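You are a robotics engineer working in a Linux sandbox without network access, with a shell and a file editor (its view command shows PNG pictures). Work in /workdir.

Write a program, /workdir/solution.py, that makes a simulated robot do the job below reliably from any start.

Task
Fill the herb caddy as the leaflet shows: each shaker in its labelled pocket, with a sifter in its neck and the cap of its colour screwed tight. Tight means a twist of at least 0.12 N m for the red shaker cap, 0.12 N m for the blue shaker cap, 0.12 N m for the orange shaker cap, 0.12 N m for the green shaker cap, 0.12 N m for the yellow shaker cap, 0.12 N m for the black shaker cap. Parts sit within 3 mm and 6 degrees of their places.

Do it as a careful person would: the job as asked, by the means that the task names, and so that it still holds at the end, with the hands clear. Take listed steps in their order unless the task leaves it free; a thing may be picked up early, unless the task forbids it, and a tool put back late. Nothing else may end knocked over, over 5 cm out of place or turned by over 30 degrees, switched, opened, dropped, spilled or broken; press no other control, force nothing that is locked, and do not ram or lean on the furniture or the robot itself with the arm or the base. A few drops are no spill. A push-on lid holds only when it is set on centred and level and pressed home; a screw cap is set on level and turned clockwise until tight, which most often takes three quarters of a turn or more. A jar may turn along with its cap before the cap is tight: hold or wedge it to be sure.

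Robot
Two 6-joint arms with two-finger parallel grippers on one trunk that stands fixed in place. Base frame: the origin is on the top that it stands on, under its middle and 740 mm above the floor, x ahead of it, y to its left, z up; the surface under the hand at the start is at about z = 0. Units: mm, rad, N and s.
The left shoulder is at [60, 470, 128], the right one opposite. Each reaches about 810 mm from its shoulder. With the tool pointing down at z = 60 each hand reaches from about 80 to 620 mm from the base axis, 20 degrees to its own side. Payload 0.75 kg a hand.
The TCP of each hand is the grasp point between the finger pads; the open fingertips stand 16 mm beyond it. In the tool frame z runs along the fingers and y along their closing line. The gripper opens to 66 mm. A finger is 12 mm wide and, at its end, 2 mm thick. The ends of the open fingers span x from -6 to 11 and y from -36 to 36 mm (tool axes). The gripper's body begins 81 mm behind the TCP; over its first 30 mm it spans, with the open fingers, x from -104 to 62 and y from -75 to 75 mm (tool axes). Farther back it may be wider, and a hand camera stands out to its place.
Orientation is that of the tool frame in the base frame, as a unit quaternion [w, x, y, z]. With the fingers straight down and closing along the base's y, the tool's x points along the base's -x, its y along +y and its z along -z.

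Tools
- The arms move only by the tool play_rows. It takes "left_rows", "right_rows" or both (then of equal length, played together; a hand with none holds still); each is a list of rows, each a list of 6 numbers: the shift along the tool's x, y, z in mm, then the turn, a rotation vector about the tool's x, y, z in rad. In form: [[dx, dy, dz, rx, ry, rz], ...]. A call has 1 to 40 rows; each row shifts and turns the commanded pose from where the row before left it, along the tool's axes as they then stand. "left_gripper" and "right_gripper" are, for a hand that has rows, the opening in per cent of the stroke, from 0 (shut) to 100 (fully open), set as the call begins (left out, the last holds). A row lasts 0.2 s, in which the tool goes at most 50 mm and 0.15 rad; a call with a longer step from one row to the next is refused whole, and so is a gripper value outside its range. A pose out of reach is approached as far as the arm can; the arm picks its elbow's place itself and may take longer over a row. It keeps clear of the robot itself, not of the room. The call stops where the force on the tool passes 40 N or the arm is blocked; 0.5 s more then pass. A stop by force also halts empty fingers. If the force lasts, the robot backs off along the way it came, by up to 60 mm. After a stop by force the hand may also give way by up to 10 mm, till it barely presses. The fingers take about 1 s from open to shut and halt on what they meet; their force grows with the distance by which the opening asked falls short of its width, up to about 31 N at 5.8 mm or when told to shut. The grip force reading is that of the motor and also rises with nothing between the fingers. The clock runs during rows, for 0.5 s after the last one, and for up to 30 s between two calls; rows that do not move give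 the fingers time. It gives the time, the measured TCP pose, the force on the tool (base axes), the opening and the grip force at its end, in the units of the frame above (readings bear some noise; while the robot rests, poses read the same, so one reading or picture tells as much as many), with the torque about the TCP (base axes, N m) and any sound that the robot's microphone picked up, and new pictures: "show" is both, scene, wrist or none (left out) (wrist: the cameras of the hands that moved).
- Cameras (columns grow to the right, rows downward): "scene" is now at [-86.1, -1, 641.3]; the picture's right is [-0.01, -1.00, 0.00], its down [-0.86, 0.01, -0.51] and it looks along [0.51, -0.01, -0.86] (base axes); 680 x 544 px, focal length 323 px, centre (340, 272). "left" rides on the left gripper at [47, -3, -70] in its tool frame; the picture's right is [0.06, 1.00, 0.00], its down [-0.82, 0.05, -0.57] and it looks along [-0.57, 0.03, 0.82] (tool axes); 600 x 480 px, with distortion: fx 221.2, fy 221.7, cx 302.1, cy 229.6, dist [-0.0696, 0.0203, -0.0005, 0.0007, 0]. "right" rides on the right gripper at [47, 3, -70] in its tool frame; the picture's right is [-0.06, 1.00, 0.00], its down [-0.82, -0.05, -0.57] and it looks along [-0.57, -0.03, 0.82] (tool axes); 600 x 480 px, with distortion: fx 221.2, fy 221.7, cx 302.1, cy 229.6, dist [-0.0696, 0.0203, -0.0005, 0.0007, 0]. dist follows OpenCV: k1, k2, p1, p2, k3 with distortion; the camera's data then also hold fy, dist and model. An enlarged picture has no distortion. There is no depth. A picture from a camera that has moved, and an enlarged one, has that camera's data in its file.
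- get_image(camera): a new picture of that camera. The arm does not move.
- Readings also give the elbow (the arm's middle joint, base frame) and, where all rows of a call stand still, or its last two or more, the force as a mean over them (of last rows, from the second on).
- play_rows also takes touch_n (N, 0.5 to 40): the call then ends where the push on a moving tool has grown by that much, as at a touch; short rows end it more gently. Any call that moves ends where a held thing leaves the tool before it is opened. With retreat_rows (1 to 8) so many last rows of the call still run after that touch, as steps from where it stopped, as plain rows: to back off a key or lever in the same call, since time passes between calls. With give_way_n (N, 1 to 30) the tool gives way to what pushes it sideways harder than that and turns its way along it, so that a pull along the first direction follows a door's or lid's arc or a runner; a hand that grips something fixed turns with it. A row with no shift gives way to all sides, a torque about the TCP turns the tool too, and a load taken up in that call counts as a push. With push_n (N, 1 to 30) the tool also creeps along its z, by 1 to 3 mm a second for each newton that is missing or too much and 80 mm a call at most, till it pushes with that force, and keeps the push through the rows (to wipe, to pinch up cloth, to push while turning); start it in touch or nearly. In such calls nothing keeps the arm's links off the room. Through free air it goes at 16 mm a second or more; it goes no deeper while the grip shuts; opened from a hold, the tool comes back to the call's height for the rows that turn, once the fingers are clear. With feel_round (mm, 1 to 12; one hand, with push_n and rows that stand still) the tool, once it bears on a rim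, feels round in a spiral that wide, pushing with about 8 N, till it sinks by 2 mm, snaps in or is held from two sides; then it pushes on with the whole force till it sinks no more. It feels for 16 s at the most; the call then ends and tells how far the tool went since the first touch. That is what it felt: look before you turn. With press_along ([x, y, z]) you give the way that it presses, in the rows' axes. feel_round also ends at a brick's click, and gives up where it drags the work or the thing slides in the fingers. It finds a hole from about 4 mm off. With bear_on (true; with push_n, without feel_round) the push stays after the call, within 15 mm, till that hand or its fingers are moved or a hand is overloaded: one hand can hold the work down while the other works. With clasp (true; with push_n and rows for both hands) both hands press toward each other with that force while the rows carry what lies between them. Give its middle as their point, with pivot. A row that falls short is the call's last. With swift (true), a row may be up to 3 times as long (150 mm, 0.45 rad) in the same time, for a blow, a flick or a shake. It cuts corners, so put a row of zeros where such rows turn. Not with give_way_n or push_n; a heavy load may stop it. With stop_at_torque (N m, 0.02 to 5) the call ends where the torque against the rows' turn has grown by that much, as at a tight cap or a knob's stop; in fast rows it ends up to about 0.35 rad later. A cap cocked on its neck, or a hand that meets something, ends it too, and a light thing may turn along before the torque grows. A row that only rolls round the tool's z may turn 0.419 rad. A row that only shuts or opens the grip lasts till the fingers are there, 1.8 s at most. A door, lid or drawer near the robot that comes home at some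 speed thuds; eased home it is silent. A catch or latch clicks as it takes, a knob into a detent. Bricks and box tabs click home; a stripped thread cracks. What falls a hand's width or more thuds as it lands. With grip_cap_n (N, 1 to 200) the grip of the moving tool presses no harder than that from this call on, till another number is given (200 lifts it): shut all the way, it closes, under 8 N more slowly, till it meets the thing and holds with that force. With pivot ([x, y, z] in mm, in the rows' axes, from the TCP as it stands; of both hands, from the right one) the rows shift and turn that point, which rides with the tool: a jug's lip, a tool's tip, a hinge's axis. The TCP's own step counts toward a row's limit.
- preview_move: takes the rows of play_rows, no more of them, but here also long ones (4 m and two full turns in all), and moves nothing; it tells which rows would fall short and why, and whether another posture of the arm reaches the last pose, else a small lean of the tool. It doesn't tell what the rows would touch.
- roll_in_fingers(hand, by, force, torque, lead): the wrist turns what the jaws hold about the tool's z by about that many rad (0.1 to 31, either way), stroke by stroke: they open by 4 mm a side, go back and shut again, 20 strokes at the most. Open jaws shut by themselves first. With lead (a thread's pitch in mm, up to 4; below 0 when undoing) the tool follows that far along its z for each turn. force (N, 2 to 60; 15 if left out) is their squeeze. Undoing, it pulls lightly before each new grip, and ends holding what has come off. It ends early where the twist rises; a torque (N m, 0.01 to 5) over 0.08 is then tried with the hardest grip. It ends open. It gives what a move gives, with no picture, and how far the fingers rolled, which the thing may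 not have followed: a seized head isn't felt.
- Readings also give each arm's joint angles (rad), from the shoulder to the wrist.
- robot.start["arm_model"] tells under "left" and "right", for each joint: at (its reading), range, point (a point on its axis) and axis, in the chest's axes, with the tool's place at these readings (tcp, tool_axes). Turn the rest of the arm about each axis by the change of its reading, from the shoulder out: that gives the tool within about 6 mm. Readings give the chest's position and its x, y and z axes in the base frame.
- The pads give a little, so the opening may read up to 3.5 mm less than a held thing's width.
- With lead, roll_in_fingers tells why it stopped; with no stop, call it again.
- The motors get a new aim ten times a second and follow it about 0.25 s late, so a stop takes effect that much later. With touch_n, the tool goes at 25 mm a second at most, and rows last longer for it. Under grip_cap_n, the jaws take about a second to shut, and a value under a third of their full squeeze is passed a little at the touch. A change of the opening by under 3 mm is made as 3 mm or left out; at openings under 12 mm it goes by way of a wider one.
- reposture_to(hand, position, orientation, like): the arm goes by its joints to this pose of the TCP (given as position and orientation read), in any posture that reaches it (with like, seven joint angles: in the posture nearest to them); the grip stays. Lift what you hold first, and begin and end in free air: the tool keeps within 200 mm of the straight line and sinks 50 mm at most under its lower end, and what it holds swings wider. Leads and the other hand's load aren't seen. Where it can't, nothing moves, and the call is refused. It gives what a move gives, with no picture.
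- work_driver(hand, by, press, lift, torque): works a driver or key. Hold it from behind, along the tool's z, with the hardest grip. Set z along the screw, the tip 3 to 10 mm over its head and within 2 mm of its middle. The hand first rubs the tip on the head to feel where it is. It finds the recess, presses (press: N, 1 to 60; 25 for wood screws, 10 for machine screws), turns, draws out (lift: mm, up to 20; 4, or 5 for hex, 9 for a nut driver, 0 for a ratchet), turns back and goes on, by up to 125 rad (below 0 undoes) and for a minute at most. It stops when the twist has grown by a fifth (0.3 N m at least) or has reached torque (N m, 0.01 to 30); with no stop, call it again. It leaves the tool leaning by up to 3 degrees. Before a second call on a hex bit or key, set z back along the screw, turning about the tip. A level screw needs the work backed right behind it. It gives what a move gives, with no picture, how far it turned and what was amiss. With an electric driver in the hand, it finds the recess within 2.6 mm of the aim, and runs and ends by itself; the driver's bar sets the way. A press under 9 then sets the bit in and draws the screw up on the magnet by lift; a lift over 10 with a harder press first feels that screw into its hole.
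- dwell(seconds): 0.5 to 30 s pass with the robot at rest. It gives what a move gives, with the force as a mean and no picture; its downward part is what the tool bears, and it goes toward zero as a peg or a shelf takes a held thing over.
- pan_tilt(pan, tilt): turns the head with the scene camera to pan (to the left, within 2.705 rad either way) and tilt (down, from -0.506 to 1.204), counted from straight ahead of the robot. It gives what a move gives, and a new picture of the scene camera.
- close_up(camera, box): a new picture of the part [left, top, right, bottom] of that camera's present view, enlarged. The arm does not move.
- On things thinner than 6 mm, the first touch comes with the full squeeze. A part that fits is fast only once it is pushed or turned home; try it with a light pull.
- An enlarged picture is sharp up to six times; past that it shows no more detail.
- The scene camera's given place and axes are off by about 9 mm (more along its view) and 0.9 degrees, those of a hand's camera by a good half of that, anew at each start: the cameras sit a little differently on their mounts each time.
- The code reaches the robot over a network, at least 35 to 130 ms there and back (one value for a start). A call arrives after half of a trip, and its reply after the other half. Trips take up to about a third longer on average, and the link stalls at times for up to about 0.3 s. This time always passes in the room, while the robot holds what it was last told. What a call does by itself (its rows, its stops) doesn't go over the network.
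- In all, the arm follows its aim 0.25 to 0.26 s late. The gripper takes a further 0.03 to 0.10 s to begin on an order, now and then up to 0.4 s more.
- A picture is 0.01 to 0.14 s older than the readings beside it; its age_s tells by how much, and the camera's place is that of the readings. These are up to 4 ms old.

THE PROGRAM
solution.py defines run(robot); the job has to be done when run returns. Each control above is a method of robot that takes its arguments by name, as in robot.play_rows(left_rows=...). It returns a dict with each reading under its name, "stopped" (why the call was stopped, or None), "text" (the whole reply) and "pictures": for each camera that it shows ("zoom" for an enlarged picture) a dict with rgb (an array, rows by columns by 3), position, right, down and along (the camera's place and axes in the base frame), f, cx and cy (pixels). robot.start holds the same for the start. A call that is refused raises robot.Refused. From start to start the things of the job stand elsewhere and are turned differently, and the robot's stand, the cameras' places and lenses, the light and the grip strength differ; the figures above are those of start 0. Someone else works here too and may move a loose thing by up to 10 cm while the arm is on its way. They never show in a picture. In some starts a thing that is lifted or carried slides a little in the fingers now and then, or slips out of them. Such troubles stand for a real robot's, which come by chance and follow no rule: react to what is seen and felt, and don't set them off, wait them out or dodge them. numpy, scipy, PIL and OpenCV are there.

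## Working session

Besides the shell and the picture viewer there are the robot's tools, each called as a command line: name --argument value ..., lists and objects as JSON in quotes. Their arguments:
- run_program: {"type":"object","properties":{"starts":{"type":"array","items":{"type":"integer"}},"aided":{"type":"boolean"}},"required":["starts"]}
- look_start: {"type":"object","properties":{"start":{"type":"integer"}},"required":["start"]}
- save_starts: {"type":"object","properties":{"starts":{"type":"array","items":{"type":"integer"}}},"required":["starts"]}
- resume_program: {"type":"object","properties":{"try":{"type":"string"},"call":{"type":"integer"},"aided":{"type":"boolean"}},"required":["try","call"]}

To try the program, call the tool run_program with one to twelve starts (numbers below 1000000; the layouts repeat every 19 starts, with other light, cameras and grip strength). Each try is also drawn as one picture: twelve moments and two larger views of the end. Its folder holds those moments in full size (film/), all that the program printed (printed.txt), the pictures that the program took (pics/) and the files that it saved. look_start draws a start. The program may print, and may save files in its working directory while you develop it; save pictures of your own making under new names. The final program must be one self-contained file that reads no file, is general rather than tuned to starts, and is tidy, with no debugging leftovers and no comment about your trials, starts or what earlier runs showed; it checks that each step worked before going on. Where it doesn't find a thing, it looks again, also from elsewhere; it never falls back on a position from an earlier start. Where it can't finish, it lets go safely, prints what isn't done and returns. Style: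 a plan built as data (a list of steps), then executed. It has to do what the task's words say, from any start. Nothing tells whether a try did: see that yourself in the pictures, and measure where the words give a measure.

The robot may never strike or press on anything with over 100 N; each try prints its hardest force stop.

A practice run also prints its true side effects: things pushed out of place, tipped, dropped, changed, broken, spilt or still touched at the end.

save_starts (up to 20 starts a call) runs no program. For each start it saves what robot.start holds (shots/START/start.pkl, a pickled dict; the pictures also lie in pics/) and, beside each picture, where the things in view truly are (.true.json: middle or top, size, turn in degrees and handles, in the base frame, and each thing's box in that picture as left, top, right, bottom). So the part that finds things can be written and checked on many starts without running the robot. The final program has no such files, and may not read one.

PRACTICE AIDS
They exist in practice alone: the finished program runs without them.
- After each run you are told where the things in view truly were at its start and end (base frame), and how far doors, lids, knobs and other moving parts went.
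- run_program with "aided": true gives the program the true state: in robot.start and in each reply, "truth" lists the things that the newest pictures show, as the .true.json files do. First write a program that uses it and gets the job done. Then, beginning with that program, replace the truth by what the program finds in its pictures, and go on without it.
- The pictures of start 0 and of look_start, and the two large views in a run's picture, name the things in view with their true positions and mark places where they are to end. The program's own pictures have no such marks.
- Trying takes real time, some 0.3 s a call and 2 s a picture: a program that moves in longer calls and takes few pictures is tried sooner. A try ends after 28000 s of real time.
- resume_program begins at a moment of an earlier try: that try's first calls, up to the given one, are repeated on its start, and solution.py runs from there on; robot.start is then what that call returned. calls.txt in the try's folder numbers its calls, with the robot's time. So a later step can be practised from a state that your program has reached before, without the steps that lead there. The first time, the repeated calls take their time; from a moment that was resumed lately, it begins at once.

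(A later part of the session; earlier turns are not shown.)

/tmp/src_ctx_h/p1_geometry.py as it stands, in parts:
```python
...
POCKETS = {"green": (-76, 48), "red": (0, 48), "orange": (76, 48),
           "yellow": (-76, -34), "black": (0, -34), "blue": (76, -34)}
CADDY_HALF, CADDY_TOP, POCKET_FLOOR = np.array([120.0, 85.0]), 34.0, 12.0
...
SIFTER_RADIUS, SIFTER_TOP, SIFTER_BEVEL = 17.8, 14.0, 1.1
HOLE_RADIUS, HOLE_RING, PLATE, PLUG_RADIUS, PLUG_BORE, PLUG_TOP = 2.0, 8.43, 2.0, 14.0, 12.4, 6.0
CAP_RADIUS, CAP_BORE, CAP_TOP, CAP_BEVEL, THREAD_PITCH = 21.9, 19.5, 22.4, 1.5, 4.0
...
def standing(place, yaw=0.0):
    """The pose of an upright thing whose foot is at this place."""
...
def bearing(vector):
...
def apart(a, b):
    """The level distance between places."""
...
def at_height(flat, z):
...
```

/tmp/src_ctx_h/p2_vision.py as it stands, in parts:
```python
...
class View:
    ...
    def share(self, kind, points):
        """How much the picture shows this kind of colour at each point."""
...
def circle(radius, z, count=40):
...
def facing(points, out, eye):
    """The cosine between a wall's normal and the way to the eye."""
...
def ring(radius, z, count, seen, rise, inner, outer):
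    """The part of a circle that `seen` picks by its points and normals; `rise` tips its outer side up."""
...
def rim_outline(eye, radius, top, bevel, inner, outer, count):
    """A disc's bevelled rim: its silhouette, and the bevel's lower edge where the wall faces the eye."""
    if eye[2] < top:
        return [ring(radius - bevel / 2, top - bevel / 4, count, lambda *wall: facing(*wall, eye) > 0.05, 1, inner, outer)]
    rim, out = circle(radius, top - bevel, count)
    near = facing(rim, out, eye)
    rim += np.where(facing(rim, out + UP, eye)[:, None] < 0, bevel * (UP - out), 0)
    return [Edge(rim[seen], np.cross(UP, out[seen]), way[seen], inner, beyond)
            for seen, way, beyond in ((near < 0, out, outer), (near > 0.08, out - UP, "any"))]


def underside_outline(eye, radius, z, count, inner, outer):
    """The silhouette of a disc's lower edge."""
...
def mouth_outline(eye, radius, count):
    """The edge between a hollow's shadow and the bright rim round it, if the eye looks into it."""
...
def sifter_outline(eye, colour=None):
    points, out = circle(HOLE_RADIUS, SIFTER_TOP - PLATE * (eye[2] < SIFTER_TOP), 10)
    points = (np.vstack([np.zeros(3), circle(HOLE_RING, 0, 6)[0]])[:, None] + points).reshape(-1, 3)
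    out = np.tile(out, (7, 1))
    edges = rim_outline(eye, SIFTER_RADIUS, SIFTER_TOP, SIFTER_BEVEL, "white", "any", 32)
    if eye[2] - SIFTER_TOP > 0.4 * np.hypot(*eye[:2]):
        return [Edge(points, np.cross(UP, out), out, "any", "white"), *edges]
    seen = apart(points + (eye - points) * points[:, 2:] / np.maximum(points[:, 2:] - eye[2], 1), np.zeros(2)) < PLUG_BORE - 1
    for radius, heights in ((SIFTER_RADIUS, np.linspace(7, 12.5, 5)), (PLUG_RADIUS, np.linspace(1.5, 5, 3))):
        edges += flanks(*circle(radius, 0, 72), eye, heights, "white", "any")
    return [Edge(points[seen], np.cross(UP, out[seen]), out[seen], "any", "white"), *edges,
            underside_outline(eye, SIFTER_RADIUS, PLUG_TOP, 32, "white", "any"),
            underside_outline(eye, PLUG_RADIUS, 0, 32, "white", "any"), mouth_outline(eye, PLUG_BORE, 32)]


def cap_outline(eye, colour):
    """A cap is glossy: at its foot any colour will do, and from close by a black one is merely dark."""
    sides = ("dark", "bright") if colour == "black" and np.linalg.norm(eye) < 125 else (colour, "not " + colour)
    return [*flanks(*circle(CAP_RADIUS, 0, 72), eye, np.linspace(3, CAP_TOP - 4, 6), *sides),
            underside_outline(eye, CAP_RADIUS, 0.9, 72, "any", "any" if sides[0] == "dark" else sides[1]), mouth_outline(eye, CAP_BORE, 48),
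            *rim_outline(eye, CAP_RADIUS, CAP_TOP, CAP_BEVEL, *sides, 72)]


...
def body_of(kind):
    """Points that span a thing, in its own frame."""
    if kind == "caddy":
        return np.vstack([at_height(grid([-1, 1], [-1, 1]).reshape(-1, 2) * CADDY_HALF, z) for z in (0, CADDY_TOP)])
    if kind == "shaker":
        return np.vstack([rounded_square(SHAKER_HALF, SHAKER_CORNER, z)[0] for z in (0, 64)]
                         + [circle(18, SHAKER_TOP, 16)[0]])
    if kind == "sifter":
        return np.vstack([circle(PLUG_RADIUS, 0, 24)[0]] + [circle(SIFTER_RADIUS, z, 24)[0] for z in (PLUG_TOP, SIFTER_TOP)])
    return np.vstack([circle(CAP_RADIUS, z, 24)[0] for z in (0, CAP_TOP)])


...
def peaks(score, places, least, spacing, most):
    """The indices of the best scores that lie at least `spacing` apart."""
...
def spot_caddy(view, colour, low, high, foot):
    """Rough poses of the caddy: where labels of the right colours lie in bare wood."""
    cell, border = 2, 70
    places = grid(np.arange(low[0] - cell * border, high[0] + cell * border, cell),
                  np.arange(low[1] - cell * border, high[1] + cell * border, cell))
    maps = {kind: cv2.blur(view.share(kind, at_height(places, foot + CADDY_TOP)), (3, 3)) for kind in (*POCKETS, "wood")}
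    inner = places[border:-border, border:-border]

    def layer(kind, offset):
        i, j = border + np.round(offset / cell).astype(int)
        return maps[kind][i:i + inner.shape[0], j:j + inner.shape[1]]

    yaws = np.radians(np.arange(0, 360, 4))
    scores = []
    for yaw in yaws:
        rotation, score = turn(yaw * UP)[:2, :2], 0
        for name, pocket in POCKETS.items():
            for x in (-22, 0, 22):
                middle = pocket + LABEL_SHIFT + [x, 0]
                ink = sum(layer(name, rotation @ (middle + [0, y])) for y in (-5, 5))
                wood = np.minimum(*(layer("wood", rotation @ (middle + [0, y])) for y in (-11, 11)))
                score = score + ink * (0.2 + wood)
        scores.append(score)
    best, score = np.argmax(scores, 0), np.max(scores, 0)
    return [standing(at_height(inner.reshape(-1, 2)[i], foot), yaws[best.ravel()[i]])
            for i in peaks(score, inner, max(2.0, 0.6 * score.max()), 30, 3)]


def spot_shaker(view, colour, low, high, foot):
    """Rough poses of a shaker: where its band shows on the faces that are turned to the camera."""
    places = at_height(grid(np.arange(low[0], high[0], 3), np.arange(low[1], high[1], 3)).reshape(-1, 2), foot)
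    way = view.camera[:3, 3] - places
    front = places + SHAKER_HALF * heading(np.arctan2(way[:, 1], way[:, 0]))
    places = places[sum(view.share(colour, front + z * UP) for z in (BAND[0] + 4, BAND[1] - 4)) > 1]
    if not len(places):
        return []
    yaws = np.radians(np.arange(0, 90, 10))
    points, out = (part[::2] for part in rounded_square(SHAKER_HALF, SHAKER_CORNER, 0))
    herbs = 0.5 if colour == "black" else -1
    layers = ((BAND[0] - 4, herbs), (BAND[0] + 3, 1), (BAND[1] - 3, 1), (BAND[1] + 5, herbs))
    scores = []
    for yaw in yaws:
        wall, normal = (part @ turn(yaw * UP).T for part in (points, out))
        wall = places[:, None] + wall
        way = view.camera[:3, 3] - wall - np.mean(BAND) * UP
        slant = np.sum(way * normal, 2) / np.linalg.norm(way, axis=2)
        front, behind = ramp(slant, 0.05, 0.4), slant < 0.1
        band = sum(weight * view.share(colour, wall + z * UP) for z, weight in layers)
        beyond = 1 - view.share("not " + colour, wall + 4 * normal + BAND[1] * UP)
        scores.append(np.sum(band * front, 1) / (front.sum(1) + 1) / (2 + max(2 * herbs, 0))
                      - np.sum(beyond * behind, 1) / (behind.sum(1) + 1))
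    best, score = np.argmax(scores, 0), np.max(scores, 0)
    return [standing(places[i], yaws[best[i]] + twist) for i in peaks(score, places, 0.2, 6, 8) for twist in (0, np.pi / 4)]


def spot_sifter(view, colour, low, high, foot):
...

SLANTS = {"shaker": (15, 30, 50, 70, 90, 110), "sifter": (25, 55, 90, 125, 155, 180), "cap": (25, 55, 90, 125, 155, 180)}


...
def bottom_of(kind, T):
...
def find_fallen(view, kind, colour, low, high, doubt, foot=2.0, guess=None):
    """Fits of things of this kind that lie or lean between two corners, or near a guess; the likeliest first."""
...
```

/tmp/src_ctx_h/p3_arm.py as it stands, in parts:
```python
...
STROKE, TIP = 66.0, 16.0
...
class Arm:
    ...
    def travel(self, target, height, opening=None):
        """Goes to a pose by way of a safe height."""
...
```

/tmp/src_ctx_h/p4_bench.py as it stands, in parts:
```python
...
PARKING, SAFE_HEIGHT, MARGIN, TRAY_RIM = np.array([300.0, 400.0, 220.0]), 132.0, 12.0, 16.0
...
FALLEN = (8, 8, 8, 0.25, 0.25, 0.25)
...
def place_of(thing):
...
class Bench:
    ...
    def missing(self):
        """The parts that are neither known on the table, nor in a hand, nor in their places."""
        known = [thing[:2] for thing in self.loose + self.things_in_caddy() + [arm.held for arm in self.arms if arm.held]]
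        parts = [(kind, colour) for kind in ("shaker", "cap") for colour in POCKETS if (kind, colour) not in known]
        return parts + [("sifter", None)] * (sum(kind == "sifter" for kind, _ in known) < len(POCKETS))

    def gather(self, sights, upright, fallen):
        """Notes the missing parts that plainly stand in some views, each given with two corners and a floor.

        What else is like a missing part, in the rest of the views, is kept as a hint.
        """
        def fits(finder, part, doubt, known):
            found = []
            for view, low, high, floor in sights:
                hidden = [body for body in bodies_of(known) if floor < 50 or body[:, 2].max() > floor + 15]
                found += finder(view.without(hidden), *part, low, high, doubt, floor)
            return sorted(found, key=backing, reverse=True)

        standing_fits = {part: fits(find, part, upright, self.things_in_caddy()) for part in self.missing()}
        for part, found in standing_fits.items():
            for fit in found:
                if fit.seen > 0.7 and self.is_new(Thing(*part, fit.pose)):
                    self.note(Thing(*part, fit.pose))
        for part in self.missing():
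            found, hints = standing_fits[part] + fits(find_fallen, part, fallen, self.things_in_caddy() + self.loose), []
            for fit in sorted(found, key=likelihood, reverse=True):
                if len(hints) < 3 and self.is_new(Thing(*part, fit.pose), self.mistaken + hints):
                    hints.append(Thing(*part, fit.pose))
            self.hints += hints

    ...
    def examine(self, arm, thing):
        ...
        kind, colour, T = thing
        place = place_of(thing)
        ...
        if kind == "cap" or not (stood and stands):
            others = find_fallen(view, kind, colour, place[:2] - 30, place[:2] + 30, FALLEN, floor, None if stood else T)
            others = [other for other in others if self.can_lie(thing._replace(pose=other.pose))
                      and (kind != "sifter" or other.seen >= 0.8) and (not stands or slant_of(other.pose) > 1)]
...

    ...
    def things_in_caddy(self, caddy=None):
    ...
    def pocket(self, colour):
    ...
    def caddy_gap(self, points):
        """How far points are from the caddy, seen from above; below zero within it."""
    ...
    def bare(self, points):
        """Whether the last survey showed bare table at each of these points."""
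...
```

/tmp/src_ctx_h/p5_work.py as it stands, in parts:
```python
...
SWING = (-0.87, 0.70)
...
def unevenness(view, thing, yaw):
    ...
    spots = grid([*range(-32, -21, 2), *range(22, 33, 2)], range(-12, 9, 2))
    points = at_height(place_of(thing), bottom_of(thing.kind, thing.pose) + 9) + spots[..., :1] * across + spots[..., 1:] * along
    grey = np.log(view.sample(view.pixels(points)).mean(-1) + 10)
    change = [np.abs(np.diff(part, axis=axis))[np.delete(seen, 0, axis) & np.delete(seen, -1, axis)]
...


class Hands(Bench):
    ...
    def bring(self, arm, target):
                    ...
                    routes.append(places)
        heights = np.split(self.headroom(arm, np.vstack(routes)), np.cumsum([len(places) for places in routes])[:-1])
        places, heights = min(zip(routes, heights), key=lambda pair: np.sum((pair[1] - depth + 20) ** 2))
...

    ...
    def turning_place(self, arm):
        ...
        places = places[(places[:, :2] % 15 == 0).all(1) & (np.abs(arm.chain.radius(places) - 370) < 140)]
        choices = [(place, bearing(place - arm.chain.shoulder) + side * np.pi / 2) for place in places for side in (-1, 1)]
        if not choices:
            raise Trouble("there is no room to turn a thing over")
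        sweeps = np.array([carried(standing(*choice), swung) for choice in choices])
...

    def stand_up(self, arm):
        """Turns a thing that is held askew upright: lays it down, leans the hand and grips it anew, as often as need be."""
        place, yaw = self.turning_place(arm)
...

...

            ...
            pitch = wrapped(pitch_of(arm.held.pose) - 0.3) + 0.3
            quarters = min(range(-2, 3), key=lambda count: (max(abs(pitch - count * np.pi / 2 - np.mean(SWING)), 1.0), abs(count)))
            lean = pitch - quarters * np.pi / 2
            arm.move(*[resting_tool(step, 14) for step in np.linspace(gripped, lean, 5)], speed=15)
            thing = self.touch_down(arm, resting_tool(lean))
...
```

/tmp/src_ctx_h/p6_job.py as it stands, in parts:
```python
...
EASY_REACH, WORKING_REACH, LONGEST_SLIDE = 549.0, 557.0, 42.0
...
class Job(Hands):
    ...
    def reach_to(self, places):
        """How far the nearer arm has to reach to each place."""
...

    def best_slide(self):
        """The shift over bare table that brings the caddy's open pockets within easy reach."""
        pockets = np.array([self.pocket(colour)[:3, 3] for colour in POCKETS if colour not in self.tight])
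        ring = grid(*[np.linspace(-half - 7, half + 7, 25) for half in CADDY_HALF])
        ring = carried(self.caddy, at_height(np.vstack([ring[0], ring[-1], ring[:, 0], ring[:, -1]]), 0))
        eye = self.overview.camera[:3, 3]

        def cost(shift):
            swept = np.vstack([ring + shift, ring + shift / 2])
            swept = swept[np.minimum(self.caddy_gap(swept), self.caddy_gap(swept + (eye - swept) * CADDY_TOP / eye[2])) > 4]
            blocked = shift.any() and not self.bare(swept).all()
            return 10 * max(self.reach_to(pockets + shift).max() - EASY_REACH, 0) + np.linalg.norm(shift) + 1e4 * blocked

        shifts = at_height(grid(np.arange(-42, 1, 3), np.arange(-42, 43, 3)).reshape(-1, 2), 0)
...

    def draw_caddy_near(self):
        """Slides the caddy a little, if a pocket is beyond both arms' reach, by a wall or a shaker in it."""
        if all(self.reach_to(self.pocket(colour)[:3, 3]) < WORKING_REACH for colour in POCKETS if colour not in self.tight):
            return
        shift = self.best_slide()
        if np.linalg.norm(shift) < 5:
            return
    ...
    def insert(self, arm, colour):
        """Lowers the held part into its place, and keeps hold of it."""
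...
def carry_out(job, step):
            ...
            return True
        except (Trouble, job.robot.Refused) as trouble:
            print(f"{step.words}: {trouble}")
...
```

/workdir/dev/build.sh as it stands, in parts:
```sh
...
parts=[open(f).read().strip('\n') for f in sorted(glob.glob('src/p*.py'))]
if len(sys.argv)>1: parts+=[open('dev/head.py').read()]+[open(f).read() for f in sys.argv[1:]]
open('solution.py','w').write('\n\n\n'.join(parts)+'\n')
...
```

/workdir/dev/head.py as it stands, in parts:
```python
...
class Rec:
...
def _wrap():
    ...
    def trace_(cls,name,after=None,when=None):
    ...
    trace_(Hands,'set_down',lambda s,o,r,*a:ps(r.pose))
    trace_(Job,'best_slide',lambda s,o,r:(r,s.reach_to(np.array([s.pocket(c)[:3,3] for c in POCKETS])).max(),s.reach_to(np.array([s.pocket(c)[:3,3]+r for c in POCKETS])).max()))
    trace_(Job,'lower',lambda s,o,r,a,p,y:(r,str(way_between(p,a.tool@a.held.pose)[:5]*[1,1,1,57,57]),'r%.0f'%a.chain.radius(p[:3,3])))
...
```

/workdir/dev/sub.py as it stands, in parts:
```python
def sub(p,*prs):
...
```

```bash
cd /workdir && python3 - <<'E'
import sys; sys.path.insert(0,'dev')
from sub import *
sub('src/p2_vision.py',
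'''        return [ring(radius - bevel / 2, top - bevel / 4, count, lambda *wall: facing(*wall, eye) > 0.05, 1, inner, outer)]
''','''        return [ring(radius - bevel / 2, top - bevel / 4, count,
                     lambda *wall: facing(*wall, eye) > 0.05, 1, inner, outer)]
''',
'''    seen = apart(points + (eye - points) * points[:, 2:] / np.maximum(points[:, 2:] - eye[2], 1), np.zeros(2)) < PLUG_BORE - 1
''','''    at_mouth = points + (eye - points) * points[:, 2:] / np.maximum(points[:, 2:] - eye[2], 1)
    seen = apart(at_mouth, np.zeros(2)) < PLUG_BORE - 1
''',
'''            underside_outline(eye, CAP_RADIUS, 0.9, 72, "any", "any" if sides[0] == "dark" else sides[1]), mouth_outline(eye, CAP_BORE, 48),
            *rim_outline(eye, CAP_RADIUS, CAP_TOP, CAP_BEVEL, *sides, 72)]
''','''            underside_outline(eye, CAP_RADIUS, 0.9, 72, "any", "any" if sides[0] == "dark" else sides[1]),
            mouth_outline(eye, CAP_BORE, 48), *rim_outline(eye, CAP_RADIUS, CAP_TOP, CAP_BEVEL, *sides, 72)]
''',
'''        return np.vstack([circle(PLUG_RADIUS, 0, 24)[0]] + [circle(SIFTER_RADIUS, z, 24)[0] for z in (PLUG_TOP, SIFTER_TOP)])
''','''        rings = (PLUG_RADIUS, 0), (SIFTER_RADIUS, PLUG_TOP), (SIFTER_RADIUS, SIFTER_TOP)
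        return np.vstack([circle(radius, z, 24)[0] for radius, z in rings])
''',
'''    maps = {kind: cv2.blur(view.share(kind, at_height(places, foot + CADDY_TOP)), (3, 3)) for kind in (*POCKETS, "wood")}
''','''    top = at_height(places, foot + CADDY_TOP)
    maps = {kind: cv2.blur(view.share(kind, top), (3, 3)) for kind in (*POCKETS, "wood")}
''',
'''    return [standing(places[i], yaws[best[i]] + twist) for i in peaks(score, places, 0.2, 6, 8) for twist in (0, np.pi / 4)]
''','''    return [standing(places[i], yaws[best[i]] + twist)
            for i in peaks(score, places, 0.2, 6, 8) for twist in (0, np.pi / 4)]
''',
'''SLANTS = {"shaker": (15, 30, 50, 70, 90, 110), "sifter": (25, 55, 90, 125, 155, 180), "cap": (25, 55, 90, 125, 155, 180)}
''','''# The slants, in degrees, at which a fallen thing is sought.
SLANTS = {"shaker": (15, 30, 50, 70, 90, 110), "sifter": (25, 55, 90, 125, 155, 180),
          "cap": (25, 55, 90, 125, 155, 180)}
''')
sub('src/p4_bench.py',
'''        known = [thing[:2] for thing in self.loose + self.things_in_caddy() + [arm.held for arm in self.arms if arm.held]]
''','''        held = [arm.held for arm in self.arms if arm.held]
        known = [thing[:2] for thing in self.loose + self.things_in_caddy() + held]
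''',
'''            found, hints = standing_fits[part] + fits(find_fallen, part, fallen, self.things_in_caddy() + self.loose), []
''','''            found = standing_fits[part] + fits(find_fallen, part, fallen, self.things_in_caddy() + self.loose)
            hints = []
''',
'''            others = find_fallen(view, kind, colour, place[:2] - 30, place[:2] + 30, FALLEN, floor, None if stood else T)
''','''            guess = None if stood else T
            others = find_fallen(view, kind, colour, place[:2] - 30, place[:2] + 30, FALLEN, floor, guess)
''')
sub('src/p5_work.py',
'''    points = at_height(place_of(thing), bottom_of(thing.kind, thing.pose) + 9) + spots[..., :1] * across + spots[..., 1:] * along
''','''    middle = at_height(place_of(thing), bottom_of(thing.kind, thing.pose) + 9)
    points = middle + spots[..., :1] * across + spots[..., 1:] * along
''',
'''        choices = [(place, bearing(place - arm.chain.shoulder) + side * np.pi / 2) for place in places for side in (-1, 1)]
''','''        choices = [(place, bearing(place - arm.chain.shoulder) + side * np.pi / 2)
                   for place in places for side in (-1, 1)]
''',
'''"""Turns a thing that is held askew upright: lays it down, leans the hand and grips it anew, as often as need be."""''',
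'''"""Stands up a thing held askew: lays it down, leans the hand and grips it anew, as often as need be."""''',
'''            quarters = min(range(-2, 3), key=lambda count: (max(abs(pitch - count * np.pi / 2 - np.mean(SWING)), 1.0), abs(count)))
''','''            quarters = min(range(-2, 3), key=lambda count: (
                max(abs(pitch - count * np.pi / 2 - np.mean(SWING)), 1.0), abs(count)))
''',
'''        heights = np.split(self.headroom''','''        if not routes:
            arm.travel(target, SAFE_HEIGHT - TIP + depth)
            return
        heights = np.split(self.headroom''')
sub('src/p6_job.py',
'''            swept = swept[np.minimum(self.caddy_gap(swept), self.caddy_gap(swept + (eye - swept) * CADDY_TOP / eye[2])) > 4]
            blocked = shift.any() and not self.bare(swept).all()
            return 10 * max(self.reach_to(pockets + shift).max() - EASY_REACH, 0) + np.linalg.norm(shift) + 1e4 * blocked
''','''            in_front = swept + (eye - swept) * CADDY_TOP / eye[2]
            swept = swept[np.minimum(self.caddy_gap(swept), self.caddy_gap(in_front)) > 4]
            blocked = shift.any() and not self.bare(swept).all()
            strain = max(self.reach_to(pockets + shift).max() - EASY_REACH, 0)
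            return 10 * strain + np.linalg.norm(shift) + 1e4 * blocked
''',
'''        pockets = np.array([self.pocket(colour)[:3, 3] for colour in POCKETS if colour not in self.tight])
        ring''','''        ring''',
'''    def best_slide(self):
        """The shift over bare table that brings the caddy's open pockets within easy reach."""''',
'''    def best_slide(self, pockets):
        """The shift of the caddy over bare table that brings these pockets within easy reach."""''',
'''        if all(self.reach_to(self.pocket(colour)[:3, 3]) < WORKING_REACH for colour in POCKETS if colour not in self.tight):
            return
        shift = self.best_slide()
''','''        pockets = np.array([self.pocket(colour)[:3, 3] for colour in POCKETS if colour not in self.tight])
        if self.reach_to(pockets).max() < WORKING_REACH:
            return
        shift = self.best_slide(pockets)
''',
'''except (Trouble, job.robot.Refused) as trouble''','''except (Trouble, job.robot.Refused, np.linalg.LinAlgError) as trouble''')
sub('dev/head.py',"trace_(Job,'best_slide',lambda s,o,r:","trace_(Job,'best_slide',lambda s,o,r,p:")
E
dev/build.sh dev/full.py && awk 'length>120{print FILENAME":"FNR": "length": "$0}' src/*.py; cat dev/sum.sh
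```

```text
2297 solution.py
#!/bin/bash
# short account of each try of a run
for d in /workdir/runs/$1_*; do echo "== ${d##*/}"; grep -v '^    \|^STEP\|^  caddy' $d/out.txt | cut -c1-170 | uniq -c | sed 's/^ *1 //' ; grep '!!' $d/out.txt | cut -c1-${2:-130} | head -12; done
```

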